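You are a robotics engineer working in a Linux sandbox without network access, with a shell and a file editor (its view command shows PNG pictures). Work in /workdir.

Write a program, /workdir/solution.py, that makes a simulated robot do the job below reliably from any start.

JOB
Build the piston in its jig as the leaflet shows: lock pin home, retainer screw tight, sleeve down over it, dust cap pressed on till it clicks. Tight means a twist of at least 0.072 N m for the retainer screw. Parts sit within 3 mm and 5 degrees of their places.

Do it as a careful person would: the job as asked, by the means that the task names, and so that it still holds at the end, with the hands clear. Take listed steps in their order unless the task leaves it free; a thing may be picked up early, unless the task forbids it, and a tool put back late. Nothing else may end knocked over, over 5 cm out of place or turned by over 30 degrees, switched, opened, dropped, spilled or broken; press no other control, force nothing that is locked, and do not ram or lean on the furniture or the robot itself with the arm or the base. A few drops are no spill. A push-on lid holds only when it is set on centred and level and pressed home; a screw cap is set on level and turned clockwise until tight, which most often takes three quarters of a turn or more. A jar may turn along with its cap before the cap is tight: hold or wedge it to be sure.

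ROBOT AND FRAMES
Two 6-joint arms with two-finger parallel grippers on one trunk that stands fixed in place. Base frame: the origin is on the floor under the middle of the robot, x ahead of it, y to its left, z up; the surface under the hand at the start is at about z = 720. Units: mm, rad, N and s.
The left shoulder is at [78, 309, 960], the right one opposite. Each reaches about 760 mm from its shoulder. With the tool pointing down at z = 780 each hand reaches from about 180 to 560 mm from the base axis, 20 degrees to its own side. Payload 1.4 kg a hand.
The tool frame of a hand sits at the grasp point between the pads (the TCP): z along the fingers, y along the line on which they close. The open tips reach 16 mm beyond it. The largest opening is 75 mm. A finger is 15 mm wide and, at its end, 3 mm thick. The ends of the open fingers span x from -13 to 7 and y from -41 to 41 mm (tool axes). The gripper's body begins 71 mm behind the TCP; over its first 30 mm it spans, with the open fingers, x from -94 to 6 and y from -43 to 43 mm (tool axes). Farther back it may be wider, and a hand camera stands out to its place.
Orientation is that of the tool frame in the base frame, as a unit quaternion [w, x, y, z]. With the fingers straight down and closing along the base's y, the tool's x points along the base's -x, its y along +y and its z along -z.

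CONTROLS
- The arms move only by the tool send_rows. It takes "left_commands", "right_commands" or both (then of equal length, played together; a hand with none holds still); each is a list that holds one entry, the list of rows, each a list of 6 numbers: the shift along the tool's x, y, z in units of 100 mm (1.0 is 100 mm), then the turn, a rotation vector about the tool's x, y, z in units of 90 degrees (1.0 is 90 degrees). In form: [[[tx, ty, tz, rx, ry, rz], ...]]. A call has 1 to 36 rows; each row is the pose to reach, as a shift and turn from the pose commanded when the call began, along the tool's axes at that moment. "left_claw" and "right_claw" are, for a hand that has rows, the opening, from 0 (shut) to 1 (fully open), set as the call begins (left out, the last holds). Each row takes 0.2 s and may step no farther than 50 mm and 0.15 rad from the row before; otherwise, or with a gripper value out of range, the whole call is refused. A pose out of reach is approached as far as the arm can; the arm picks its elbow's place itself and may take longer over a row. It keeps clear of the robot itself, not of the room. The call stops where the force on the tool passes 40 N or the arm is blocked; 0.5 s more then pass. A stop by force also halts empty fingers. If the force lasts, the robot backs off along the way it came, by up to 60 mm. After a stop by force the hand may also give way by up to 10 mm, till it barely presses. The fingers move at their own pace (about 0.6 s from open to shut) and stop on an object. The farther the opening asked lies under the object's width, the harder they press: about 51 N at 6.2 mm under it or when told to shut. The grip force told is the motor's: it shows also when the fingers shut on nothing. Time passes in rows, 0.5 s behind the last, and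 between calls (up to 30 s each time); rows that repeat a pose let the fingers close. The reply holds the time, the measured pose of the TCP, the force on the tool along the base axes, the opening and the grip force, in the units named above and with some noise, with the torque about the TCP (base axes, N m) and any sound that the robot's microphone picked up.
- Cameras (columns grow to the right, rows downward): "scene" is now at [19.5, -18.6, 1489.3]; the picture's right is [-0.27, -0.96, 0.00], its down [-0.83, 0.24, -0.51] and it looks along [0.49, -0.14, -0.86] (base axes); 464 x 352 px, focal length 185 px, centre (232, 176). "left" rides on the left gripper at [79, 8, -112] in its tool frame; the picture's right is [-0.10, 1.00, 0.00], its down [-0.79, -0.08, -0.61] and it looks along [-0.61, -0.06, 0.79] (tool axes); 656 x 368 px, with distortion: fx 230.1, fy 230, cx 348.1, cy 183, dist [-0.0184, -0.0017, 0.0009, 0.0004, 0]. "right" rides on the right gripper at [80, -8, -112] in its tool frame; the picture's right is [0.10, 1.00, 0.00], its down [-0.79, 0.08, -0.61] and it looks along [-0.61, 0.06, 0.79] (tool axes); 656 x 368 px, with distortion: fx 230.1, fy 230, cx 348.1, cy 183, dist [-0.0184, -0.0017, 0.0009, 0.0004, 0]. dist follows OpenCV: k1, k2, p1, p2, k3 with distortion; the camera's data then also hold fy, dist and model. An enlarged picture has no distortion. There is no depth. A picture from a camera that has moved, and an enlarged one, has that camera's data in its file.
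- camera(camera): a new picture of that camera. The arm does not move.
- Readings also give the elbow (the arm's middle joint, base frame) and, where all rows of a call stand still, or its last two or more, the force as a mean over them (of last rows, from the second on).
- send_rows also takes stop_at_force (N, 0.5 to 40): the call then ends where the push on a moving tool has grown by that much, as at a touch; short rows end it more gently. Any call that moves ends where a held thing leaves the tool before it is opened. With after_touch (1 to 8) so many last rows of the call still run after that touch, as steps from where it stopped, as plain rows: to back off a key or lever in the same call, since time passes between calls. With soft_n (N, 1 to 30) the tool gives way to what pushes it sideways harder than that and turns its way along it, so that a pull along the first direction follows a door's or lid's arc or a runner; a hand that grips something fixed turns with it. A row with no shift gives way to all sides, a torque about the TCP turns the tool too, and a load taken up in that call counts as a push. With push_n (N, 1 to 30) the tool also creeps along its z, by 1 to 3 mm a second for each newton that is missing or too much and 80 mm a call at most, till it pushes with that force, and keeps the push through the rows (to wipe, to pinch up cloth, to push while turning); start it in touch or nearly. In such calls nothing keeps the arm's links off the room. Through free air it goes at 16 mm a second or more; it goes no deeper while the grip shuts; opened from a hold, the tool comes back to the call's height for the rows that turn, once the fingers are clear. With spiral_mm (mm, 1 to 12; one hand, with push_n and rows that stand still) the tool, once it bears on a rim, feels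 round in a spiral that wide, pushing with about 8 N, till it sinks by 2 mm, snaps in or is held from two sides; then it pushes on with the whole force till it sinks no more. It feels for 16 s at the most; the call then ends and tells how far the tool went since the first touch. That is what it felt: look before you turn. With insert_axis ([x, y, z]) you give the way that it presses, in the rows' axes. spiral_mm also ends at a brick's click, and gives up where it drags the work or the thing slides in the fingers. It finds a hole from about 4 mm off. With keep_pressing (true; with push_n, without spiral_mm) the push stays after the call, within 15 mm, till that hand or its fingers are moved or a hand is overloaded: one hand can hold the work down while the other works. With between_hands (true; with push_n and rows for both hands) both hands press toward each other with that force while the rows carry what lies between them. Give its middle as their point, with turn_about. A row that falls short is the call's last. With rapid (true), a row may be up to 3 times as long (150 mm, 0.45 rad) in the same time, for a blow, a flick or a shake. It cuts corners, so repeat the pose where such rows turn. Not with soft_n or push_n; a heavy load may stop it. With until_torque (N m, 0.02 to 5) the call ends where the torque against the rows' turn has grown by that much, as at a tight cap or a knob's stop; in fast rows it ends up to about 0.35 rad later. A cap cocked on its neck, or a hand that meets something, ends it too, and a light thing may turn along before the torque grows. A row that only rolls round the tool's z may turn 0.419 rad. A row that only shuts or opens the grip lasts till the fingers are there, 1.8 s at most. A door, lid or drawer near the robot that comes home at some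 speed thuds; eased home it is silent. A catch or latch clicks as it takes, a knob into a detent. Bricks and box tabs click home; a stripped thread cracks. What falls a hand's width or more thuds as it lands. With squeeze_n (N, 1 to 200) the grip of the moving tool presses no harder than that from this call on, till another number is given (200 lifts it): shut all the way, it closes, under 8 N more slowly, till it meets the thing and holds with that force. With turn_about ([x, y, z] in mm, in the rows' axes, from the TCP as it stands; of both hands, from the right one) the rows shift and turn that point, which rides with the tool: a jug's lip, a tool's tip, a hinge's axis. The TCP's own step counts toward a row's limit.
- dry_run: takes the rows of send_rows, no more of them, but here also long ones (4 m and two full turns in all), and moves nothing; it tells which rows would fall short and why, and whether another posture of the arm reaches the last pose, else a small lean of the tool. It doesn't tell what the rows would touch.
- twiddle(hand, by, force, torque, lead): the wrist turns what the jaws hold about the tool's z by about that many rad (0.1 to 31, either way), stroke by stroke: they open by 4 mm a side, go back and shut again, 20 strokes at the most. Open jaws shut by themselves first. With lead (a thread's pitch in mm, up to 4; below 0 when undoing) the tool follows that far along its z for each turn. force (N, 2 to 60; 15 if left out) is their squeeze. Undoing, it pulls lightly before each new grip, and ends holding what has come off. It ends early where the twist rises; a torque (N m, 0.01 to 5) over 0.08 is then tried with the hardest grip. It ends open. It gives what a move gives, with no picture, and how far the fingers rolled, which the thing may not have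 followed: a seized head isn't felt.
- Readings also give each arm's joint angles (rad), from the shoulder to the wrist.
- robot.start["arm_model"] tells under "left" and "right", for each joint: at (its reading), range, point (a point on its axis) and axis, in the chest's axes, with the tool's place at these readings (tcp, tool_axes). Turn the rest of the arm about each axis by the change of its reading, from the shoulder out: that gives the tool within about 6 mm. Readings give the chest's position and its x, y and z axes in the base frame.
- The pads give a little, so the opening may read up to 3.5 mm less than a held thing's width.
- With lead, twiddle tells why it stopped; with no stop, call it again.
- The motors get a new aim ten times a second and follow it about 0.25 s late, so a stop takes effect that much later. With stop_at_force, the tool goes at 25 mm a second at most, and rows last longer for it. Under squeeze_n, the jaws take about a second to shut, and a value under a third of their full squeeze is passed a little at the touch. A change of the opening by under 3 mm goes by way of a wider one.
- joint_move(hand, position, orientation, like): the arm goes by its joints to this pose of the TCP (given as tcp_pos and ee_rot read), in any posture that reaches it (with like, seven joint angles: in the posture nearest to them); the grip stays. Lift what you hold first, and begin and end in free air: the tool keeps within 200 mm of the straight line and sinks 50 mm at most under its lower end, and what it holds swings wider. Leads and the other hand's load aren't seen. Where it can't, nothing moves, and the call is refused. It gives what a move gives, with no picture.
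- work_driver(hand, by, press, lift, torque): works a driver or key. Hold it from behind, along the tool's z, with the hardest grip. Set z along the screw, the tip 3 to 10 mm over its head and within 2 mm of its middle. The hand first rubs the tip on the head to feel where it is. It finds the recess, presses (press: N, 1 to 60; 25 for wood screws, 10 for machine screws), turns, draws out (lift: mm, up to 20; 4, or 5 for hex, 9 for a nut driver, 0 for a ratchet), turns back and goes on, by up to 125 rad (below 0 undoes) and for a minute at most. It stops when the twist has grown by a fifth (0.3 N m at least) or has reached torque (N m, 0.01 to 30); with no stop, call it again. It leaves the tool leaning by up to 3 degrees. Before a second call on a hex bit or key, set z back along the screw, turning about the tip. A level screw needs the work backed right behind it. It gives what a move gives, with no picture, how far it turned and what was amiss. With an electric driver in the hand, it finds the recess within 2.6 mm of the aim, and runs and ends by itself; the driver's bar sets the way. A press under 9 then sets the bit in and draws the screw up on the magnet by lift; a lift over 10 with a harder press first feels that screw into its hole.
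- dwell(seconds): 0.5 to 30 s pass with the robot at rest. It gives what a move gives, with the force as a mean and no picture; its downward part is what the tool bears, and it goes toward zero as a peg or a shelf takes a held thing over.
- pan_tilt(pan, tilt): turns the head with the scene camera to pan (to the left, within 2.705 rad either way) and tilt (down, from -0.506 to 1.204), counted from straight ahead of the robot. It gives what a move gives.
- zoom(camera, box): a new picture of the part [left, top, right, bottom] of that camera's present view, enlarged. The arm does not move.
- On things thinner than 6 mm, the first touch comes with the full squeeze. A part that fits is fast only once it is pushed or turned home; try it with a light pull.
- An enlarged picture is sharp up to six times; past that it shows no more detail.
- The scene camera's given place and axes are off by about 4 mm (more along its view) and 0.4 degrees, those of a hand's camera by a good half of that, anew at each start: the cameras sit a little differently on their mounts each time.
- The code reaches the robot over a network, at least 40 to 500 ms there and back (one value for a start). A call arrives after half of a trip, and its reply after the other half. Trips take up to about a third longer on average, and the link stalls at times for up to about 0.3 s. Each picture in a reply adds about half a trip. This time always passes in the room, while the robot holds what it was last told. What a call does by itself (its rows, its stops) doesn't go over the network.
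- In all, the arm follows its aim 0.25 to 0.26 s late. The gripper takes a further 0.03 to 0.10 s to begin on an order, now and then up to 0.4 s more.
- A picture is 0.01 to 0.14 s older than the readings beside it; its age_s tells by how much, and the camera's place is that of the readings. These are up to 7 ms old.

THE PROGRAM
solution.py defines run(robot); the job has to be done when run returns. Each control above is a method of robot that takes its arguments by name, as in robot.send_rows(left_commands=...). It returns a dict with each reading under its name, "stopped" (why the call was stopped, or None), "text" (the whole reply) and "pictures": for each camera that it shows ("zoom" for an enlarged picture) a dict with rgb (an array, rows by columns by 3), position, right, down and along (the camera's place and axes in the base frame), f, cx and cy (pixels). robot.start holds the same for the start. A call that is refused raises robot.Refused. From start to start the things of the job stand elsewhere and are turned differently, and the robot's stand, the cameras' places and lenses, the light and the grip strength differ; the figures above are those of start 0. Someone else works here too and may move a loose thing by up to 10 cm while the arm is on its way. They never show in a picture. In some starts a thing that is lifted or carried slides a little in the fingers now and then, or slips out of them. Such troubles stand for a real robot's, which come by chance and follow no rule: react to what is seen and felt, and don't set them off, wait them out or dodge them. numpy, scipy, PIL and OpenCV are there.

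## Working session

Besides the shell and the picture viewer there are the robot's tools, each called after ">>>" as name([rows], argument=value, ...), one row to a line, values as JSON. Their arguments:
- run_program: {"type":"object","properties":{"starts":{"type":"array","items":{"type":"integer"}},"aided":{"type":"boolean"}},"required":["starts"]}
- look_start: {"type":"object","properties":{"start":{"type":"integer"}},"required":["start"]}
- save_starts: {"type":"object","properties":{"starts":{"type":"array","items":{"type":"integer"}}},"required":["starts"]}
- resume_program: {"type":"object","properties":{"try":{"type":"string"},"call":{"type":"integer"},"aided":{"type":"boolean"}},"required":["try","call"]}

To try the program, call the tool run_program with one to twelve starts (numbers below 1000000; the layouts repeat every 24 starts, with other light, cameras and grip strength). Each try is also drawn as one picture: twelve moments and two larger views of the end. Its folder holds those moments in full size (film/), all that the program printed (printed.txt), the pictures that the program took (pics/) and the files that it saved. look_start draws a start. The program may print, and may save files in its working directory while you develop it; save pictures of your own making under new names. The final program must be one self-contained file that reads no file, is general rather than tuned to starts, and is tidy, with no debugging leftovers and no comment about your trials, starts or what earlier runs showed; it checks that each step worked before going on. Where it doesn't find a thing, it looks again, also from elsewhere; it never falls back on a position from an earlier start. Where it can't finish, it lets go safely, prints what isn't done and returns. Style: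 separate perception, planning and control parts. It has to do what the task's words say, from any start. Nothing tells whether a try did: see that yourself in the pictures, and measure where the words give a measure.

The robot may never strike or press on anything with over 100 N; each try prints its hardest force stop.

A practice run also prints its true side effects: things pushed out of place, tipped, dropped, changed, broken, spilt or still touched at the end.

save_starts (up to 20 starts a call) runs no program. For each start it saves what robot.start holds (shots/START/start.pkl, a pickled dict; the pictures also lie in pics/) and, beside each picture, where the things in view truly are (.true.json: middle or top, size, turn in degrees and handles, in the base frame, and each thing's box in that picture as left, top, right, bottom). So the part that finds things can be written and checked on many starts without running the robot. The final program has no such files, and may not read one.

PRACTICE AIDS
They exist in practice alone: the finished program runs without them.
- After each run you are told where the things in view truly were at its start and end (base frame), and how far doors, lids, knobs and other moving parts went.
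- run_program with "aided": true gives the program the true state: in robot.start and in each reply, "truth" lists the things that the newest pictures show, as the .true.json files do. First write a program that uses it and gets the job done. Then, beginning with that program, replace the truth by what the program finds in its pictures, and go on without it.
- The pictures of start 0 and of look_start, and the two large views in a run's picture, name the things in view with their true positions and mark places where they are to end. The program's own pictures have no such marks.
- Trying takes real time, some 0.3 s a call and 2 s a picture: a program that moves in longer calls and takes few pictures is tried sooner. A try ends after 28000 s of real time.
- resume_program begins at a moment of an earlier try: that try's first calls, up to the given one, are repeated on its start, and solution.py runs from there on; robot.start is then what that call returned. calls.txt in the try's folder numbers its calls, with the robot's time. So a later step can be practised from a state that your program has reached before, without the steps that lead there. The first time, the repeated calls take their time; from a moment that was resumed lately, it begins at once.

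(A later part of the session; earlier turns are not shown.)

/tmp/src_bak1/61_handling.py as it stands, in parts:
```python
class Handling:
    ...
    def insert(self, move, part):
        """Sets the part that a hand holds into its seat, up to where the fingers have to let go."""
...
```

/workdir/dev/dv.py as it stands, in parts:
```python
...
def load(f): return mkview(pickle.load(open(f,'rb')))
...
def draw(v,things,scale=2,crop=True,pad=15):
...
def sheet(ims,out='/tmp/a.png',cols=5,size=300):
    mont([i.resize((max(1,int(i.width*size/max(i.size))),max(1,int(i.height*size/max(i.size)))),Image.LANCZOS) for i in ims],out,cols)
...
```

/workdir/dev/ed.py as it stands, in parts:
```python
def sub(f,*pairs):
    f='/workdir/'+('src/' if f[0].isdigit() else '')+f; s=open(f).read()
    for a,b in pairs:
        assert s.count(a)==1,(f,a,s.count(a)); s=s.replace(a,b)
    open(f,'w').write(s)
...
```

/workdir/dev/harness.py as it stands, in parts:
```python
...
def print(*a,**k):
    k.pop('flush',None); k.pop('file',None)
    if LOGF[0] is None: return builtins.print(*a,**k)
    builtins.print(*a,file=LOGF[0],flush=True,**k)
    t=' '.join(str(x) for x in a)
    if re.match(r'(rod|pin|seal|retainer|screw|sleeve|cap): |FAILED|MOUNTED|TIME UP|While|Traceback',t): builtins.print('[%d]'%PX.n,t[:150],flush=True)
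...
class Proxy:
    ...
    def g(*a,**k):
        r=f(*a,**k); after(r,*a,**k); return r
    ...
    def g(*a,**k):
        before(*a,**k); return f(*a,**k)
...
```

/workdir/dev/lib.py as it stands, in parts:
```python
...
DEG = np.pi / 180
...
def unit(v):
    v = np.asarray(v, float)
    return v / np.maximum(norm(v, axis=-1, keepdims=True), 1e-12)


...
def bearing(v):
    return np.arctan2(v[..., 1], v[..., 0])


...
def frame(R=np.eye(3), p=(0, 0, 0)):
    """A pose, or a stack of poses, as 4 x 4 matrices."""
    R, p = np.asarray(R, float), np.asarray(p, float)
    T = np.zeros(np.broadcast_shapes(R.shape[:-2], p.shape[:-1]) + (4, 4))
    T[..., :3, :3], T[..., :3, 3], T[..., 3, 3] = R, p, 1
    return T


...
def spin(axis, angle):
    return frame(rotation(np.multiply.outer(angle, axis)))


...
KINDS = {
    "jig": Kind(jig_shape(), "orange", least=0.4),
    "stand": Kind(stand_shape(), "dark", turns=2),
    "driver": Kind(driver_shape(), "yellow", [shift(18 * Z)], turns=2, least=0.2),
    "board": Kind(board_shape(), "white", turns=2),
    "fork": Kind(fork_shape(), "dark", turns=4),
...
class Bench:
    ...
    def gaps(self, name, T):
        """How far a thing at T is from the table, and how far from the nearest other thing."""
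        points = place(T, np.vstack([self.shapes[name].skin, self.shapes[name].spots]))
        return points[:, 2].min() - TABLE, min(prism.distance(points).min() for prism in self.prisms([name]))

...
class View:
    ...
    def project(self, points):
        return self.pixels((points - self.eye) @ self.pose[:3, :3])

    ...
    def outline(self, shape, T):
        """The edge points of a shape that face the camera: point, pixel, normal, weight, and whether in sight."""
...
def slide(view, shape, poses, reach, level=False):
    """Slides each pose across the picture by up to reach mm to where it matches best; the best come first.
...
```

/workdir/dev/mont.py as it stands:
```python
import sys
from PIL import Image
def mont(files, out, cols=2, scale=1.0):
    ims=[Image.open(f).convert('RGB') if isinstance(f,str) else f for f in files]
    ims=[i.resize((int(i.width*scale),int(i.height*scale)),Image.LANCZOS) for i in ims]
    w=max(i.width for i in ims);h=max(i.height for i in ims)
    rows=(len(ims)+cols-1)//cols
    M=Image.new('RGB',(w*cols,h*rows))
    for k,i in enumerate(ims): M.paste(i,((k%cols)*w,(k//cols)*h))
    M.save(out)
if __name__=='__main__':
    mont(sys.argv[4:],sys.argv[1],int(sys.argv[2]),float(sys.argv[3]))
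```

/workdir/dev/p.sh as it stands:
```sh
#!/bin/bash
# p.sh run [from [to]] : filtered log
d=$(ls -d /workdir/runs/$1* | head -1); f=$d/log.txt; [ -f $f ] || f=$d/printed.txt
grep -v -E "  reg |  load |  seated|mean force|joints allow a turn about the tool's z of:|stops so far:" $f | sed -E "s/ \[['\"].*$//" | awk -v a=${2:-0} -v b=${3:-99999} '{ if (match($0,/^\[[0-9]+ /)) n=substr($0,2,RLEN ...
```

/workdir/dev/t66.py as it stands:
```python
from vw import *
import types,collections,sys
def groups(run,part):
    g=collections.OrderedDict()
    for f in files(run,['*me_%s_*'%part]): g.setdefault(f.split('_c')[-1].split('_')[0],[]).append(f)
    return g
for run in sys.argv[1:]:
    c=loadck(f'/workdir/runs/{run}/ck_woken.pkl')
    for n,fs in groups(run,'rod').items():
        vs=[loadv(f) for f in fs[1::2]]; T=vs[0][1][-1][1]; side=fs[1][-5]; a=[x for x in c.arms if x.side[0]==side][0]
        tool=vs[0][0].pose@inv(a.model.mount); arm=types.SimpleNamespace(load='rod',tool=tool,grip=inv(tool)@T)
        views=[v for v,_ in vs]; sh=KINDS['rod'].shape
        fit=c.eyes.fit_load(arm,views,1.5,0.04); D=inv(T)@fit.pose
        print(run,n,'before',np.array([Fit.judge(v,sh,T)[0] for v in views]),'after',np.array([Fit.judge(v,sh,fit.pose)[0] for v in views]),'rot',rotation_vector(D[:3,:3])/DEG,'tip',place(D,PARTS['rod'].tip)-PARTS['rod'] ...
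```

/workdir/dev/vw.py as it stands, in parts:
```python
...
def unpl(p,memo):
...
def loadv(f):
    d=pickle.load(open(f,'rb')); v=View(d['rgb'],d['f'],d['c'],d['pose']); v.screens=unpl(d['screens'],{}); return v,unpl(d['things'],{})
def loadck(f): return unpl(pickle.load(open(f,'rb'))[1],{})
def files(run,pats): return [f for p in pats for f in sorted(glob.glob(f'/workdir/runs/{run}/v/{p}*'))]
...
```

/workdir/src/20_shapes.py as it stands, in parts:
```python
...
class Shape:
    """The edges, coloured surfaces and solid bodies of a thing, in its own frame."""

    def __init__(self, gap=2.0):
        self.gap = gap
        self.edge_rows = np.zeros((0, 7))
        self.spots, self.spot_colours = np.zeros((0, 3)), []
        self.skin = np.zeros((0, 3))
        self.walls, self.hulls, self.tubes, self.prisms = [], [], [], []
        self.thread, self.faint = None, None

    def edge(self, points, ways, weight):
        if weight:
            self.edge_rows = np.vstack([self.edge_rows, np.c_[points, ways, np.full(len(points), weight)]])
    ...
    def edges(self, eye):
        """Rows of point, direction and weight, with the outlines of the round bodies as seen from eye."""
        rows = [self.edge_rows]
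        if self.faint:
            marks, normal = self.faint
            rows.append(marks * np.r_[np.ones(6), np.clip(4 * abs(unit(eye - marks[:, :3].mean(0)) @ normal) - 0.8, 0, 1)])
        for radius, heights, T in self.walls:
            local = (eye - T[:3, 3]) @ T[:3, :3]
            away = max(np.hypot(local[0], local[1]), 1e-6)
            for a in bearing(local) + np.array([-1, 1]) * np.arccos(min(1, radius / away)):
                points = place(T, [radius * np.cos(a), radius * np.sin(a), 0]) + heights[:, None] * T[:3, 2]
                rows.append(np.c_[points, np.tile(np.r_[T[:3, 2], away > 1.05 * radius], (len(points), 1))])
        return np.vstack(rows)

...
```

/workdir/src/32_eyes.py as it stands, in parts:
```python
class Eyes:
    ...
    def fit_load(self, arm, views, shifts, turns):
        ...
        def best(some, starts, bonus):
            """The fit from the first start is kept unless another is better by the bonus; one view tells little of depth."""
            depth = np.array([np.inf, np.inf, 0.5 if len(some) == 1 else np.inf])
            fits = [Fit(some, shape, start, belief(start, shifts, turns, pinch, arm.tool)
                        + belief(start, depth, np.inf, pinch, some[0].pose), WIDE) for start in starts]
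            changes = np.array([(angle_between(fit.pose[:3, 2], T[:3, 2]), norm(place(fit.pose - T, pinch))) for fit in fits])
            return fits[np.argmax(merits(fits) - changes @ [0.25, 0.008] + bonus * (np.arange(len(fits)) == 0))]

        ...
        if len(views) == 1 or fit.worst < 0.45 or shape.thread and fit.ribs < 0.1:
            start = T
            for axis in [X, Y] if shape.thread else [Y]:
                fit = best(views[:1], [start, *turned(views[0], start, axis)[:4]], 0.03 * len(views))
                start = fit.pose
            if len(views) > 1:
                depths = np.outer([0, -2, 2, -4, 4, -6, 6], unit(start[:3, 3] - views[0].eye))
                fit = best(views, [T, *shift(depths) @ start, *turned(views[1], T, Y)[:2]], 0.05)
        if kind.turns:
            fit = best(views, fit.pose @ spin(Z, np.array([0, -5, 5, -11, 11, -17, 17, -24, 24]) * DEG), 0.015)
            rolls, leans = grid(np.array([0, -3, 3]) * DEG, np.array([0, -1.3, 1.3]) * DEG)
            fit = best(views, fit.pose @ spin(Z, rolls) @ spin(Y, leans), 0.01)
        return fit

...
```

```bash
cd /workdir; cat > /tmp/e5.py <<'EOF'
import sys; sys.path.insert(0,'dev')
from ed import *
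sub('32_eyes.py',('''        if kind.turns:
            fit = best(views, fit.pose @ spin(Z, np.array([0, -5, 5, -11, 11, -17, 17, -24, 24]) * DEG), 0.015)
''','''        if kind.turns and self.bench.gaps(arm.load, T)[1] > -8:
            rolled = fit.pose @ spin(Z, np.array([0, -5, 5, -10, 10, -15, 15, -20, 20, -26, 26]) * DEG)
            fit = best(views, [*rolled[:7], *(start for view in views for start in slide(view, shape, rolled, 4)[:3])], 0.015)
'''))
sub('20_shapes.py',('np.clip(4 * abs(unit(eye - marks[:, :3].mean(0)) @ normal) - 0.8, 0, 1)','np.clip(7 * abs(unit(eye - marks[:, :3].mean(0)) @ normal) - 1.2, 0, 1)'))
EOF
python3 /tmp/e5.py; python3 build.py lib; cd dev; sed -i 's/^    for n,fs in groups/    c.bench.poses.pop("rod",None)\n    for n,fs in groups/' t66.py; (time python3 t66.py 036_start114 036_start109 036_start97 036_start106 036_start108 036_start112 > /tmp/o1.txt) & (python3 t66.py 036_start116  > /tmp/o2.txt); wait; cat /tmp/o1.txt /tmp/o2.txt | cut -c10-
```

```text
114 90 before [0.46 0.44] after [0.48 0.45] rot [ 0.75 -1.63  7.53] tip [ 3.08  1.28 -0.18]
114 98 before [0.47 0.43] after [0.5  0.51] rot [ 0.43 -1.08  4.8 ] tip [ 1.97  0.74 -0.19]
114 105 before [0.45 0.43] after [0.51 0.46] rot [ 0.84 -1.44  8.79] tip [ 2.5   1.25 -0.19]
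114 121 before [0.44 0.43] after [0.46 0.5 ] rot [ 0.41 -1.16  4.85] tip [ 1.96  0.78 -0.05]
114 127 before [0.45 0.44] after [0.54 0.49] rot [ 0.57 -1.81  6.99] tip [ 3.03  1.1  -0.17]
114 133 before [0.39 0.45] after [0.53 0.48] rot [ 0.89 -2.53  6.07] tip [ 3.11  1.16 -0.07]
114 140 before [0.4  0.45] after [0.52 0.52] rot [ 0.61 -2.27  4.42] tip [ 2.54  0.84 -0.02]
114 156 before [0.43 0.42] after [0.5  0.49] rot [ 0.77 -1.77  4.47] tip [ 2.24  0.88 -0.07]
114 163 before [0.43 0.33] after [0.5 0.5] rot [ 0.55 -1.55  8.69] tip [2.88 1.63 0.04]
114 168 before [0.45 0.37] after [0.51 0.46] rot [ 0.2  -0.4   6.26] tip [ 1.15  0.41 -0.08]
114 174 before [0.51 0.45] after [0.56 0.5 ] rot [ 0.25 -0.55  2.94] tip [ 1.16  0.52 -0.05]
114 200 before [0.57 0.55] after [0.57 0.56] rot [ 0.15 -0.04 -0.05] tip [ 0.16  0.2  -0.03]
109 69 before [0.49 0.57] after [0.5  0.62] rot [0.22 0.1  3.7 ] tip [-0.22  0.23 -0.12]
109 79 before [0.54 0.6 ] after [0.56 0.61] rot [-0.02  0.01  2.93] tip [ 0.02 -0.03 -0.06]
109 86 before [0.48 0.61] after [0.51 0.63] rot [ 0.04 -0.01  1.72] tip [-0.07  0.05 -0.04]
109 93 before [0.52 0.62] after [0.55 0.63] rot [ 0.01 -0.09  2.43] tip [ 0.07  0.02 -0.06]
109 100 before [0.52 0.59] after [0.57 0.59] rot [0.3  0.56 2.02] tip [-0.67  0.37 -0.16]
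109 106 before [0.44 0.59] after [0.44 0.63] rot [ 0.03 -0.01  2.9 ] tip [ 0.04  0.03 -0.04]
109 112 before [0.57 0.61] after [0.57 0.62] rot [-0.01 -0.02  0.11] tip [ 0.04 -0.02 -0.  ]
109 121 before [0.56 0.63] after [0.57 0.65] rot [-0.01 -0.05  2.35] tip [ 0.05  0.01 -0.04]
109 129 before [0.54 0.63] after [0.55 0.64] rot [0.08 0.09 2.52] tip [-0.12  0.11 -0.05]
109 148 before [0.55 0.4 ] after [0.55 0.4 ] rot [-0.16 -0.1  -0.15] tip [ 0.11 -0.2  -0.04]
97 72 before [0.54 0.41] after [0.54 0.4 ] rot [ 0.   -0.03  0.01] tip [ 0.07 -0.01 -0.02]
97 77 before [0.56 0.42] after [0.54 0.48] rot [ 0.03  0.06 -1.87] tip [ 0.45 -0.01 -0.21]
97 90 before [0.61 0.56] after [0.62 0.55] rot [ 0.02 -0.04  0.18] tip [ 0.09  0.01 -0.01]
106 70 before [0.55 0.44] after [0.53 0.49] rot [-0.01 -0.63 -2.56] tip [-0.44 -0.07 -0.09]
106 76 before [0.57 0.49] after [0.57 0.5 ] rot [-0.12 -0.26 -0.37] tip [ 0.   -0.04  0.03]
106 82 before [0.53 0.49] after [0.53 0.5 ] rot [ 0.02  0.22 -0.75] tip [-0.38 -0.08  0.02]
106 94 before [0.63 0.64] after [0.62 0.66] rot [0.06 0.05 0.21] tip [ 0.04  0.13 -0.03]
108 94 before [0.59 0.46] after [0.59 0.5 ] rot [ 0.08 -0.19  3.73] tip [0.28 0.44 0.04]
108 101 before [0.56 0.51] after [0.58 0.51] rot [-0.17  0.22 -1.91] tip [-0.42 -0.21  0.03]
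108 110 before [0.55 0.51] after [0.59 0.5 ] rot [-0.12  0.15 -1.86] tip [-0.33 -0.18  0.  ]
108 129 before [0.63 0.57] after [0.63 0.58] rot [-0.04  0.02  0.04] tip [-0.04 -0.06  0.  ]
112 94 before [0.54 0.57] after [0.54 0.57] rot [-0.01 -0.02  0.1 ] tip [0.   0.01 0.  ]
112 102 before [0.55 0.58] after [0.55 0.59] rot [ 0.01 -0.06 -0.01] tip [ 0.02  0.01 -0.  ]
112 107 before [0.58 0.55] after [0.59 0.55] rot [-0.   -0.02  0.01] tip [0. 0. 0.]
112 120 before [0.63 0.69] after [0.63 0.67] rot [ 0.04 -0.   -0.03] tip [ 0.01  0.07 -0.  ]
116 127 before [0.64 0.32] after [0.47 0.55] rot [ -1.15  -2.25 -17.31] tip [ 2.65 -1.83 -1.43]
116 137 before [0.61 0.29] after [0.6  0.37] rot [ -6.74  -3.64 -12.5 ] tip [ 3.51 -8.7  -0.19]
116 144 before [0.62 0.33] after [0.57 0.55] rot [ -1.02  -1.63 -16.88] tip [ 1.77 -1.47 -0.16]
116 162 before [0.53 0.39] after [0.58 0.4 ] rot [  1.58   1.48 -14.64] tip [-1.74  2.27  1.34]
116 178 before [0.54 0.35] after [0.57 0.53] rot [ -1.72   1.99 -15.6 ] tip [-2.92 -1.4   1.55]
116 194 before [0.54 0.41] after [0.56 0.43] rot [  1.44   2.51 -14.26] tip [-2.84  2.22  1.04]
116 200 before [0.53 0.41] after [0.56 0.55] rot [ -0.8   3.1 -16.9] tip [-3.86 -0.4   0.6 ]
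116 206 before [0.6  0.37] after [0.57 0.5 ] rot [ -2.31   2.4  -15.01] tip [-3.04 -2.52 -0.45]
116 212 before [0.6  0.39] after [0.56 0.48] rot [ -2.16   2.66 -14.61] tip [-3.36 -2.24 -0.08]
116 230 before [0.6  0.39] after [0.62 0.53] rot [ -3.89   1.77 -13.76] tip [-2.71 -4.22  0.42]
116 246 before [0.56 0.46] after [0.59 0.42] rot [ -2.81   1.93 -13.05] tip [-2.27 -3.41 -1.24]
116 253 before [0.59 0.38] after [0.58 0.53] rot [ -3.39   1.74 -12.36] tip [-2.35 -3.94 -0.6 ]
116 258 before [0.59 0.43] after [0.6  0.53] rot [ -3.07   1.46 -12.46] tip [-1.89 -3.69 -0.98]
116 265 before [0.57 0.42] after [0.56 0.5 ] rot [ -2.58   1.53 -12.12] tip [-1.97 -3.06 -0.75]
116 282 before [0.6  0.39] after [0.55 0.51] rot [ -2.56   1.3  -10.6 ] tip [-1.89 -2.87  0.28]
116 298 before [0.6  0.36] after [0.56 0.52] rot [-1.41  1.72 -8.96] tip [-2.2  -1.47  0.41]
116 304 before [0.61 0.4 ] after [0.58 0.46] rot [-1.54  1.21 -5.63] tip [-1.51 -1.79 -0.37]
116 310 before [0.6 0.4] after [0.56 0.47] rot [-1.7   0.57 -3.92] tip [-0.67 -2.11 -0.51]
116 318 before [0.61 0.37] after [0.59 0.5 ] rot [ -0.27   3.12 -10.71] tip [-3.7  -0.03  0.22]
116 337 before [0.56 0.42] after [0.56 0.48] rot [-1.15  2.04 -9.15] tip [-2.57 -1.14  0.44]
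116 353 before [0.61 0.4 ] after [0.58 0.44] rot [ 1.13  3.67 -5.12] tip [-4.22  1.5   0.27]
116 368 before [0.58 0.35] after [0.62 0.44] rot [-2.84  1.57 -7.68] tip [-2.14 -3.07  0.61]
116 375 before [0.58 0.42] after [0.59 0.53] rot [ 0.05  0.19 -1.93] tip [-0.21  0.05 -0.03]
116 382 before [0.58 0.52] after [0.59 0.51] rot [ 0.25 -0.01 -0.18] tip [ 0.01  0.31 -0.04]
116 390 before [0.57 0.53] after [0.57 0.54] rot [ 0.13  0.03 -0.1 ] tip [-0.03  0.16 -0.02]
116 397 before [0.59 0.5 ] after [0.6  0.49] rot [ 0.18 -0.01 -0.07] tip [ 0.01  0.22 -0.04]
116 409 before [0.61 0.38] after [0.61 0.39] rot [-0.01 -0.03  0.  ] tip [ 0.03 -0.01 -0.01]
real	3m7.944s
user	3m4.794s
sys	0m0.868s
```

```bash
cd /workdir; cat > /tmp/e6.py <<'EOF'
import sys; sys.path.insert(0,'dev')
from ed import *
sub('20_shapes.py',('''    """The edges, coloured surfaces and solid bodies of a thing, in its own frame."""
''','''    """The edges, coloured surfaces and solid bodies of a thing, in its own frame.

    faint holds edges that lie in a flat face, and its normal; they are of no use when the face is seen nearly edge-on.
    """
'''))
EOF
python3 /tmp/e6.py; cd dev; W=190 X="line_up|lean|advance" ./p.sh 036_start119 55 | head -70; ls ../runs/036_start119/v | tail -40; cat ../runs/036_start119/printed.txt | tail -20
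```

```text
[55 167s] line r off [2.31 1.05 2.45] rot [ 0.32 -0.3   0.12]
[56 168s] line r off [ 1.73 -1.51  0.32] rot [ 0.29 -0.33 -0.04]
[57 168s] refine rod score 0.50 seen 1.00 moved [-0.49 -0.13  0.  ] turn [0.17 0.08 0.13] dz -0.4
[58 170s] line r off [2.84 0.77 4.51] rot [ 0.35 -0.76  0.02]
[60 174s] line r off [-1.4  -1.63 -7.57] rot [-0.36  0.65 -0.01]
[61 176s] line r off [-3.07 -3.31 -4.54] rot [-0.56  1.08 -0.06]
[67 189s] jaws r 0 -> 45.7
[68 191s] line r off [ -3.48  -1.81 -10.39] rot [-0.47  1.1  -0.  ]
   [reply 70] stopped in row 13 (right hand): the held thing left the tool; the commanded pose is now the measured one heard None False
rod: the rod slipped out of the fingers
[86 206s] likely rod [[627.0, 23.0, 736.0]]
[87 221s] jaws r 75.0 -> 75.0
[89 228s] examine rod right {'fallen': True} 0.56 at [626.82  25.22 735.82] [0.5  0.83 0.25] moved [0.29 2.12 0.15] turn [-2.02 -0.88 -0.53] dz 1.1 scores [0.26 0.56 0.3  0.4  0.26 0.56 0.3 
rod: no hand can get at the rod
[102 251s] likely rod [[626.0, 23.0, 736.0]]
[104 269s] examine rod right {'fallen': True} 0.6 at [626.94  24.24 735.82] [0.49 0.83 0.25] moved [ 0.61  1.08 -0.06] turn [0.16 2.9  0.51] dz 0.1 scores [0.25 0.6  0.3  0.37 0.24 0.37 0.26
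rod: no hand can get at the rod
[117 293s] likely rod [[626.0, 23.0, 736.0]]
[119 313s] examine rod right {'fallen': True} 0.52 at [627.03  24.33 735.82] [0.49 0.83 0.26] moved [ 0.69  1.22 -0.08] turn [-0.5   0.63  0.29] dz 1.4 scores [0.33 0.52 0.41 0.41 0.32 0.4  
rod: no hand can get at the rod
[132 335s] likely rod [[627.0, 23.0, 736.0]]
[134 356s] examine rod right {'fallen': True} 0.59 at [627.13  24.93 735.82] [0.49 0.83 0.25] moved [0.58 1.84 0.14] turn [0.6  3.7  1.05] dz -1.0 scores [0.27 0.59 0.41 0.37 0.28 0.56 0.27 
rod: no hand can get at the rod
[147 380s] likely rod [[626.0, 23.0, 736.0]]
[149 399s] examine rod right {'fallen': True} 0.57 at [626.89  24.12 741.51] [0.49 0.83 0.26] moved [0.44 0.99 5.62] turn [-0.64  1.05 -0.29] dz 6.0 scores [0.29 0.57 0.31 0.4  0.31 0.57 0.2
[149 399s] choose rod left hold 0 seat cost 16.6 spare 11 skew 0 tilt -51 slope 50 | tilt 56 slope 0
[152 429s] examine rod left  0.35 at [626.24  22.22 741.51] [0.5  0.83 0.25] moved [-0.65 -1.9   0.  ] turn [-2.76 -3.1  -1.24] dz 4.2 scores [0.35 0.32 0.36 0.32 0.27]
[153 437s] line l off [ 2.05 -1.3   3.61] rot [-0.04  0.04  0.34]
[154 441s] line l off [0.99 2.39 1.65] rot [-0.37  0.47  0.87]
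[155 441s] refine rod score 0.32 seen 0.41 moved [-0.52 -0.52  0.  ] turn [ 0.18 -0.14  0.06] dz -0.5
[156 444s] line l off [3.11 5.61 7.61] rot [-0.22  0.18  0.38]
[159 452s] line l off [ 2.59 -4.62  0.09] rot [-0.22 -2.02 -0.38]
[160 456s] line l off [ 3.75 -0.24  7.32] rot [-1.29 -0.49  0.38]
[163 463s] line l off [ 1.73 -2.45 -0.19] rot [-0.37 -0.68 -0.38]
[164 467s] line l off [1.39 3.11 6.89] rot [-0.91  1.21  0.54]
[167 475s] line l off [ 1.56 -5.63  0.07] rot [ 0.03 -1.65 -0.2 ]
[168 479s] line l off [-3.51  0.33  6.7 ] rot [-1.74  1.5  -0.44]
rod: the fingers do not get round the rod
[172 486s] jaws l 69.4 -> 69.0
[173 492s] line l off [ -5.27  -4.25 -10.99] rot [1.15 1.67 0.09]
[186 498s] likely rod [[628.0, 22.0, 736.0]]
[188 515s] examine rod right {'fallen': True} 0.58 at [628.23  23.09 735.82] [0.54 0.8  0.26] moved [0.65 1.41 0.1 ] turn [1.21 3.44 1.37] dz -4.7 scores [0.3  0.58 0.32 0.38 0.25 0.35 0.28 
[188 515s] choose rod left hold 3 LAY cost 15.8 spare 18 skew 0 tilt 35 slope 14 | tilt 42 slope 15
[190 548s] jaws l 75.0 -> 74.9
[192 555s] examine rod left  0.37 at [628.56  22.72 735.82] [0.52 0.81 0.26] moved [ 0.32 -0.37  0.  ] turn [-0.24 -0.94  0.52] dz -5.2 scores [0.37 0.39 0.37 0.24 0.25]
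[193 563s] line l off [-7.65  2.8  -9.05] rot [0.62 1.94 0.33]
[194 565s] line l off [-1.57  0.44 -2.86] rot [ 0.1   0.18 -0.08]
[195 565s] refine rod score 0.37 seen 0.44 moved [-0.79  0.51  0.  ] turn [-0.26  0.16 -0.39] dz 0.7
[196 568s] line l off [ 1.75 -4.69  1.96] rot [-0.2  -0.98 -0.23]
[199 574s] line l off [ 3.24 -0.25  6.74] rot [-0.81 -0.67  0.82]
[200 576s] line l off [4.03 0.21 4.64] rot [-0.55 -1.05  0.35]
[203 582s] line l off [-0.73  0.98 -2.6 ] rot [ 0.15  0.47 -0.07]
[204 584s] line l off [ 2.51 -2.95  2.1 ] rot [-0.36 -0.38 -0.36]
[207 590s] line l off [-1.56 -0.8  -4.95] rot [-0.31  0.25  0.48]
[208 592s] line l off [ 0.58 -3.14  3.84] rot [-0.18 -0.38  0.13]
[211 597s] line l off [-1.89 -0.49 -2.82] rot [-0.23 -0.07 -0.1 ]
[212 600s] line l off [ 2.96 -3.08  2.43] rot [-0.25 -0.67 -0.3 ]
[215 605s] line l off [-1.98 -0.37 -4.13] rot [-0.8   0.22  0.46]
[216 608s] line l off [ 2.26 -1.69  3.96] rot [-0.23 -0.39  0.03]
[219 613s] line l off [-1.64  0.2  -4.72] rot [-0.41  0.27  0.71]
[220 615s] line l off [-0.57 -2.17  5.44] rot [-0.03 -0.26  0.11]
rod: the fingers do not get round the rod
[224 622s] jaws l 37.2 -> 37.1
[225 625s] line l off [-14.04  10.55 -18.16] rot [2.26 4.33 0.79]
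[238 631s] likely rod [[625.0, 23.0, 736.0], [606.0, 37.0, 751.0]]
[239 657s] jaws l 75.0 -> 75.0
[241 664s] examine rod left {'fallen': True} 0.51 at [625.92  21.94 735.82] [0.53 0.81 0.26] moved [ 0.55 -0.85  0.11] turn [-1.2  -0.35 -0.07] dz 0.6 scores [0.27 0.51 0.29 0.27 0.27 0.32 0
[241 664s] choose rod left hold 0 LAY cost 13.7 spare 11 skew 0 tilt 33 slope 32 | tilt 29 slope 28
[243 689s] examine rod left  0.47 at [626.23  23.33 735.82] [0.52 0.82 0.25] moved [0.31 1.39 0.  ] turn [-3.61 -4.47 -0.49] dz 0.5 scores [0.47 0.26 0.41 0.25 0.36]
[244 699s] line l off [-0.28  3.64 -2.82] rot [-0.12  0.49  1.13]
001_c54_ex_rod_r.pkl
002_c57_rf_rod_r.pkl
003_c69_grip_rod_r.pkl
004_c86_likely_rod.pkl
005_c89_st_rod_r.pkl
006_c102_likely_rod.pkl
007_c104_st_rod_r.pkl
008_c117_likely_rod.pkl
009_c119_st_rod_r.pkl
010_c132_likely_rod.pkl
011_c134_st_rod_r.pkl
012_c147_likely_rod.pkl
013_c149_st_rod_r.pkl
014_c152_ex_rod_l.pkl
015_c155_rf_rod_l.pkl
016_c186_likely_rod.pkl
017_c188_st_rod_r.pkl
018_c192_ex_rod_l.pkl
019_c195_rf_rod_l.pkl
020_c238_likely_rod.pkl
021_c241_st_rod_l.pkl
022_c243_ex_rod_l.pkl
023_c246_rf_rod_l.pkl
[73] rod: the rod slipped out of the fingers
[89] rod: no hand can get at the rod
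[104] rod: no hand can get at the rod
[119] rod: no hand can get at the rod
[134] rod: no hand can get at the rod
[170] rod: the fingers do not get round the rod
[222] rod: the fingers do not get round the rod
[257] rod: the fingers do not get round the rod
[257] FAILED rod the rod is not home after 8 tries
[264] MOUNTED ['jig'] t 750
```

```bash
cd /workdir/dev; cat > t69.py <<'EOF'
from vw import *
ims=[]
for f in files('036_start119',['004*','005*','021*','022*']):
    v,th=loadv(f); sc=[(s,T) for s,T in v.screens if any(s is KINDS[n].shape for n in ('fork','rest','jig'))]
    im=draw(v,th[:1]+sc,2,False)
    if '004' in f:
        u=(v.project(np.array([600,0,730.]))*2).astype(int); im=im.crop((u[0]-480,u[1]-270,u[0]+480,u[1]+270))
    ims.append(im.resize((640,360),Image.LANCZOS))
mont(ims,'/tmp/a.png',2)
c=loadck('/workdir/runs/036_start119/ck_woken.pkl')
for n,T in c.bench.poses.items(): print(n,T[:3,3],bearing(T[:3,0])/DEG)
EOF
python3 t69.py; ls ../runs/036_start119; cat ../runs/036_start119/calls.txt | sed -n 66,92p | cut -c1-100
```

```text
leaflet [ 728.82 -120.57  720.  ] -14.298988515941387
jig [ 520.16 -144.02  720.  ] -0.06385272266566533
stand [ 600.43 -394.13  719.47] 0.10627763905953586
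driver [ 598.61 -393.82  738.36] -0.8160154948417793
board [ 447.73 -338.26  720.22] -81.33599604622263
fork [581.79  56.45 719.73] 0.40353424584813763
rest [465.36  16.29 720.04] -0.17260995229078369
cap [498.03 249.1  720.13] -4.195981253683168
sleeve [395.8  -29.34 720.15] -0.030653021620231525
seal [ 444.23 -313.53  741.9 ] -0.07834141985714335
retainer [ 456.16 -392.85  740.92] -0.12273764827191967
pin [422.89 125.01 731.28] -63.95136531657653
rod [651.43 -57.47 743.31] 77.77325348207836
screw [ 356.72 -371.91  731.66] -0.0005508830867418106
calls.txt
ck_woken.pkl
film
film.png
lag.txt
log.txt
pics
printed.txt
solution.py
v
66 186.9 s send_rows
67 189.0 s send_rows
68 191.2 s send_rows
69 191.3 s zoom
70 195.6 s send_rows
71 196.5 s joint_move
72 197.3 s joint_move
73 199.9 s dwell
74 206.2 s send_rows
75 206.3 s zoom
76 206.5 s zoom
77 206.6 s zoom
78 206.8 s zoom
79 207.0 s zoom
80 207.1 s zoom
81 207.8 s zoom
82 208.0 s zoom
83 208.2 s zoom
84 208.3 s zoom
85 208.5 s zoom
86 208.7 s zoom
87 221.3 s send_rows
88 228.0 s send_rows
89 228.1 s zoom
90 251.2 s send_rows
91 251.3 s zoom
92 251.6 s zoom
```

View /tmp/a.png

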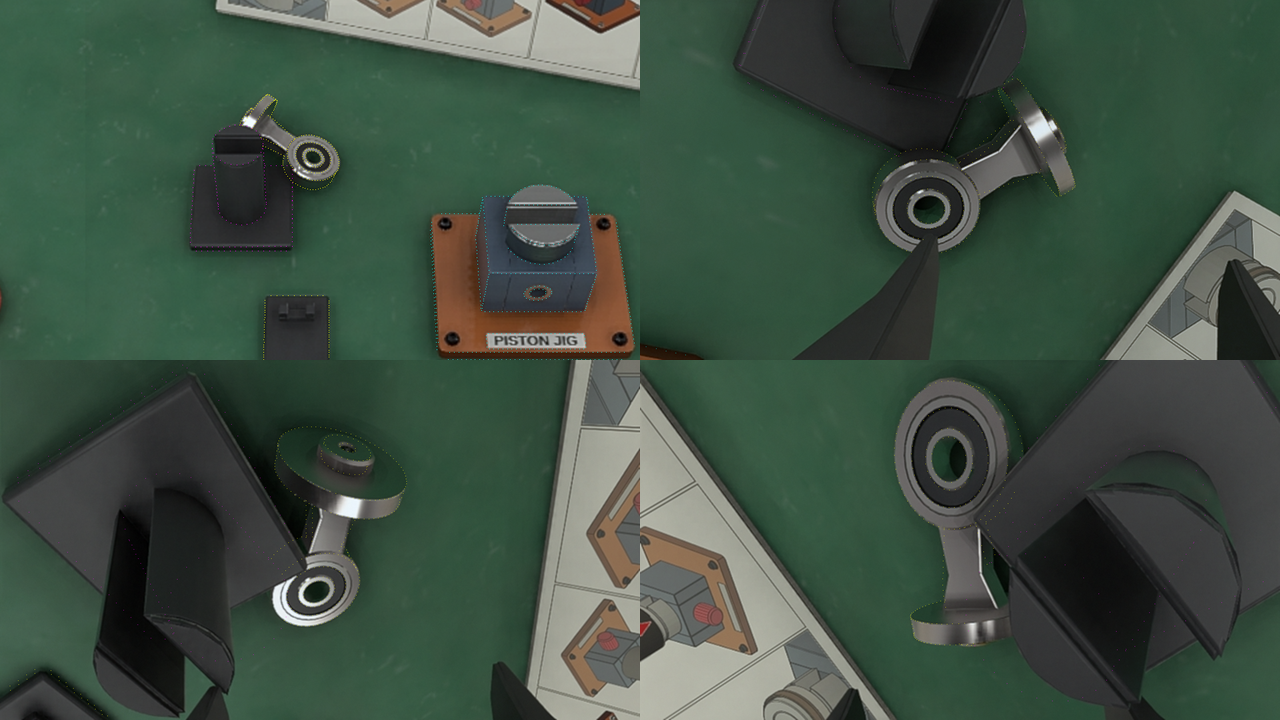

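```bash
cd /workdir/dev; W=150 ./p.sh 036_start119 153 170 | grep -E "advance|line_up"; echo; W=150 ./p.sh 036_start119 193 222 | grep -E "advance|line_up"; echo;  W=150 ./p.sh 036_start119 244 260; sed -n 27,60p dv.py
```

```text
[157 446s] advance (-0.3,) off [1.69 5.59 7.5 ] rot [-1.77  0.08 -0.31]
[158 449s] advance (-0.3,) off [0.91 5.78 7.76] rot [-4.06 -0.25 -1.6 ]
[161 458s] advance (-0.3,) off [ 2.62 -1.23  8.2 ] rot [-2.01 -0.68 -0.18]
[162 460s] advance (-0.3,) off [ 2.11 -1.68  8.31] rot [-2.86 -0.9  -0.77]
[165 469s] advance (-0.3,) off [-1.03  1.98  7.47] rot [-2.58  1.24 -0.46]
[166 471s] advance (-0.3,) off [-1.06  3.26  7.67] rot [-4.49  1.04 -1.23]
[169 481s] advance (-0.3,) off [-4.3   2.16  6.8 ] rot [-3.81  1.26 -1.44]
[170 483s] advance (-0.3,) off [-4.57  3.24  7.36] rot [-6.13  0.83 -2.53]

[197 570s] advance (-0.3,) off [ 2.97 -6.65  1.53] rot [-0.5  -1.28 -0.3 ]
[198 572s] advance (-0.3,) off [ 2.75 -7.75  0.99] rot [-0.51 -1.32 -0.4 ]
[201 578s] advance (-0.3,) off [ 6.11 -2.    2.82] rot [-0.86 -1.46  0.31]
[202 580s] advance (-0.3,) off [ 7.17 -3.43  1.26] rot [-1.03 -1.77  0.24]
[205 586s] advance (-0.3,) off [ 2.76 -4.94  2.57] rot [-0.5  -0.51 -0.48]
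[206 588s] advance (-0.3,) off [ 3.46 -5.31  1.65] rot [-0.57 -0.65 -0.53]
[209 594s] advance (-0.3,) off [ 1.08 -5.28  3.58] rot [-0.41 -0.62  0.03]
[210 596s] advance (-0.3,) off [ 1.57 -6.36  2.57] rot [-0.48 -0.81 -0.07]
[213 602s] advance (-0.3,) off [ 2.76 -4.58  2.91] rot [-0.38 -0.74 -0.28]
[214 604s] advance (-0.3,) off [ 3.04 -4.74  2.37] rot [-0.36 -0.78 -0.28]
[217 610s] advance (-0.3,) off [ 1.97 -3.31  5.03] rot [-0.32 -0.47 -0.14]
[218 612s] advance (-0.3,) off [ 2.52 -3.56  4.02] rot [-0.42 -0.59 -0.1 ]
[221 617s] advance (-0.3,) off [ 1.61 -4.31  3.8 ] rot [-0.45 -0.72 -0.04]
[222 619s] advance (-0.3,) off [ 2.68 -5.8   1.55] rot [-0.58 -0.93 -0.11]

[244 699s] line l off [-0.28  3.64 -2.82] rot [-0.12  0.49  1.13]
[245 702s] line l off [0.84 5.58 3.55] rot [ 0.57 -0.02  0.15]
[246 702s] refine rod score 0.43 seen 0.74 moved [-0.35 -1.1   0.  ] turn [-0.3   0.18  0.06] dz -0.6
[247 705s] line l off [-0.12  8.73 11.32] rot [0.57 0.8  0.55]
[248 707s] advance (-0.3,) off [-2.08  7.33 10.46] rot [0.12 1.32 0.03]
[249 709s] advance (-0.3,) off [-1.81  6.84 10.7 ] rot [-0.64  1.57 -0.43]
[250 712s] line l off [6.12 2.75 2.6 ] rot [ 0.11 -0.8   1.3 ]
[251 714s] line l off [ 1.9   4.54 11.21] rot [ 0.4  -0.2  -0.36]
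[252 716s] advance (-0.3,) off [ 0.58  2.95 10.93] rot [-0.29  0.42 -0.87]
[253 718s] advance (-0.3,) off [ 0.82  2.22 11.09] rot [-1.23  1.02 -1.41]
[254 722s] line l off [ 7.98 -1.45  3.34] rot [-0.42 -1.35  0.54]
[255 724s] line l off [ 3.79  2.17 10.95] rot [ 0.06 -0.52  0.22]
[256 726s] advance (-0.3,) off [ 2.94  1.38 11.01] rot [-0.28 -0.04 -0.23]
[257 728s] advance (-0.3,) off [ 3.26  1.06 11.15] rot [-0.91  0.31 -0.53]
rod: the fingers do not get round the rod
FAILED rod the rod is not home after 8 tries
[259 732s] jaws l 69.8 -> 69.9
[260 736s] line l off [ -9.99 -10.09 -22.9 ] rot [ 0.17  0.6  -1.57]
def bundle(make,free,views,Ts,priors,reaches=(6,4,3,2.5,2,2),psig=2.,par=None):
    """shape parameters shared, one pose per view (priors: information matrices)"""
    par=dict({k:p.default for k,p in inspect.signature(make).parameters.items()},**(par or {})); p0=dict(par); free=free or list(par); Ts=list(Ts); T0=list(Ts); F=len(free)
    for reach in reaches:
        sh=make(**par); H=np.eye(F)/psig**2; b=np.array([p0[f]-par[f] for f in free])/psig**2; others=[]; keep=[]
        for f in free:
            for e in (.01,-.01):
                o=make(**{**par,f:par[f]+e})
                if len(o.edges(np.ones(3)*99))==len(sh.edges(np.ones(3)*99)): break
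            others.append((o,e))
        for k,(v,T) in enumerate(zip(views,Ts)):
            T=Ts[k]=Fit([v],sh,T,priors[k],(reach,),T0[k]).pose; m=Fit.match(v,sh,T,reach)
            if not m: continue
            _,P,px,n,w=m; M=inv(v.pose)@T; eye=inv(M)[:3,3]; E=sh.edges(eye)[:,:3]
            i=np.array([np.abs(E-p).sum(1).argmin() for p in P]); L=place(M,P); r=((px-v.pixels(L))*n).sum(1)
            a=np.c_[n,-(n*L[:,:2]).sum(1)/L[:,2]]*v.focal/L[:,2:]@M[:3,:3]
            J=np.c_[np.array([((o.edges(eye)[i,:3]-P)/e*a).sum(1) for o,e in others]).T,a,np.cross(P,a)]
            w=.25*w/(1+(r/(.35*reach))**2)**2; A=J.T@(J*w[:,None]); g=J.T@(w*r); A[F:,F:]+=priors[k]; g[F:]-=priors[k]@untwist(inv(T0[k])@T)
            S=np.linalg.solve(A[F:,F:],A[F:,:F]); H+=A[:F,:F]-A[:F,F:]@S; b+=g[:F]-S.T@g[F:]; keep.append((k,S))
        x=np.linalg.solve(H,b)
        for j,f in enumerate(free): par[f]+=x[j]
        for k,S in keep: Ts[k]=Ts[k]@twist(-S@x)
    sd=np.sqrt(np.diag(np.linalg.inv(H))); sh=make(**par)
    print(make.__name__,', '.join(f"{f}={par[f]:.2f}" for f in free),'\n  sd',sd,'edges',np.array([Fit.judge(v,sh,T)[0] for v,T in zip(views,Ts)]))
    return par,Ts
def register(v,T0,reach=40):
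    sh=jig_shape(); c=T0[:3,3]
    P=slide(v,sh,shift(c)@spin(v.pose[:3,2],np.array([-4,0,4])*DEG),reach)
    if not P: return None
    f=max((Fit([v],sh,T,belief(T,15,.1),(12,10,8,6,4,3,2,2)) for T in P[:2]),key=lambda f:f.score)
    return f
```

```bash
cd /workdir/dev; cat > t70.py <<'EOF'
from vw import *
import random
fs=sorted(glob.glob('/workdir/runs/03[56]_*/v/*')); random.seed(1); random.shuffle(fs)
fs=[f for f in fs if 'likely' not in f and 'search' not in f][:1500]
for name in ('fork','rest'):
    got=[]
    for f in fs:
        d=pickle.load(open(f,'rb')); sc=unpl(d['screens'],{}); T=[T for s,T in sc if s is KINDS[name].shape]
        if not T: continue
        p=(T[0][:3,3]-d['pose'][:3,3])@d['pose'][:3,:3]; uv=d['c']+d['f']*p[:2]/max(p[2],1); px=d['f']/max(p[2],1)
        if p[2]<50 or not (50*px<uv[0]<656-50*px and 35*px<uv[1]<368-35*px) or px<1.2: continue
        v,_=loadv(f); o=v.outline(KINDS[name].shape,T[0])
        if o[4].mean()>.8: got.append((px,f))
        if len(got)>40: break
    got.sort(reverse=True); pickle.dump(got,open('/tmp/%s.pkl'%name,'wb')); print(name,len(got),[round(g[0],1) for g in got[:12]])
ims=[]
for name in ('fork','rest'):
    for px,f in pickle.load(open('/tmp/%s.pkl'%name,'rb'))[:8]:
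        v,_=loadv(f); ims.append(draw(v,[(s,T) for s,T in v.screens if s is KINDS[name].shape],2,True))
sheet(ims,cols=4,size=320)
EOF
time python3 t70.py
```

```text
fork 22 [np.float64(2.0), np.float64(1.9), np.float64(1.8), np.float64(1.6), np.float64(1.6), np.float64(1.5), np.float64(1.5), np.float64(1.5), np.float64(1.4), np.float64(1.4), np.float64(1.3), np.float64(1.3)]
rest 41 [np.float64(2.3), np.float64(1.9), np.float64(1.9), np.float64(1.7), np.float64(1.6), np.float64(1.6), np.float64(1.4), np.float64(1.4), np.float64(1.4), np.float64(1.4), np.float64(1.4), np.float64(1.4)]
real	0m14.633s
user	0m7.424s
sys	0m6.607s
```

View /tmp/a.png

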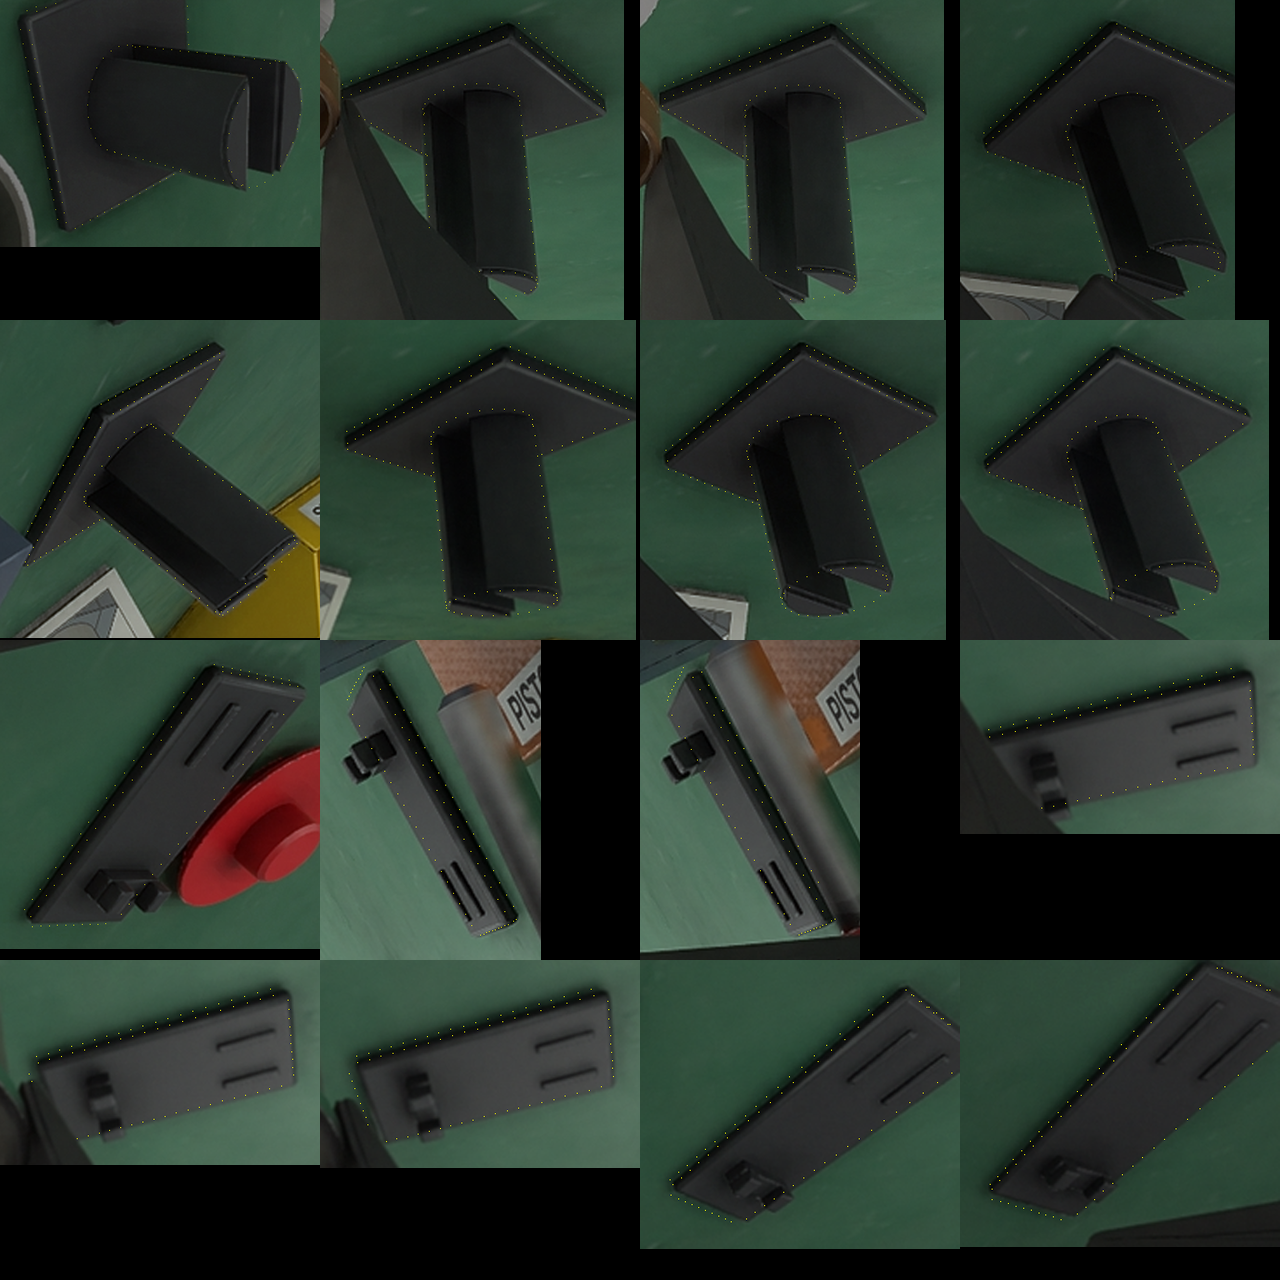

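```bash
cd /workdir/dev; cat > t69.py <<'EOF'
from vw import *
ims=[]
for f in files('036_start119',['005*','014*','018*','021*']):
    v,th=loadv(f); sc=[(s,T) for s,T in v.screens if any(s is KINDS[n].shape for n in ('fork',))]; v.screens=[]
    ims.append(draw(v,th[:1]+sc,3,True,8)); print(v.eye)
sheet(ims,cols=2,size=640)
EOF
python3 t69.py
```

```text
[529.97  20.68 949.47]
[508.95 121.9  862.06]
[513.18 104.28 845.55]
[584.35 135.71 927.4 ]
```

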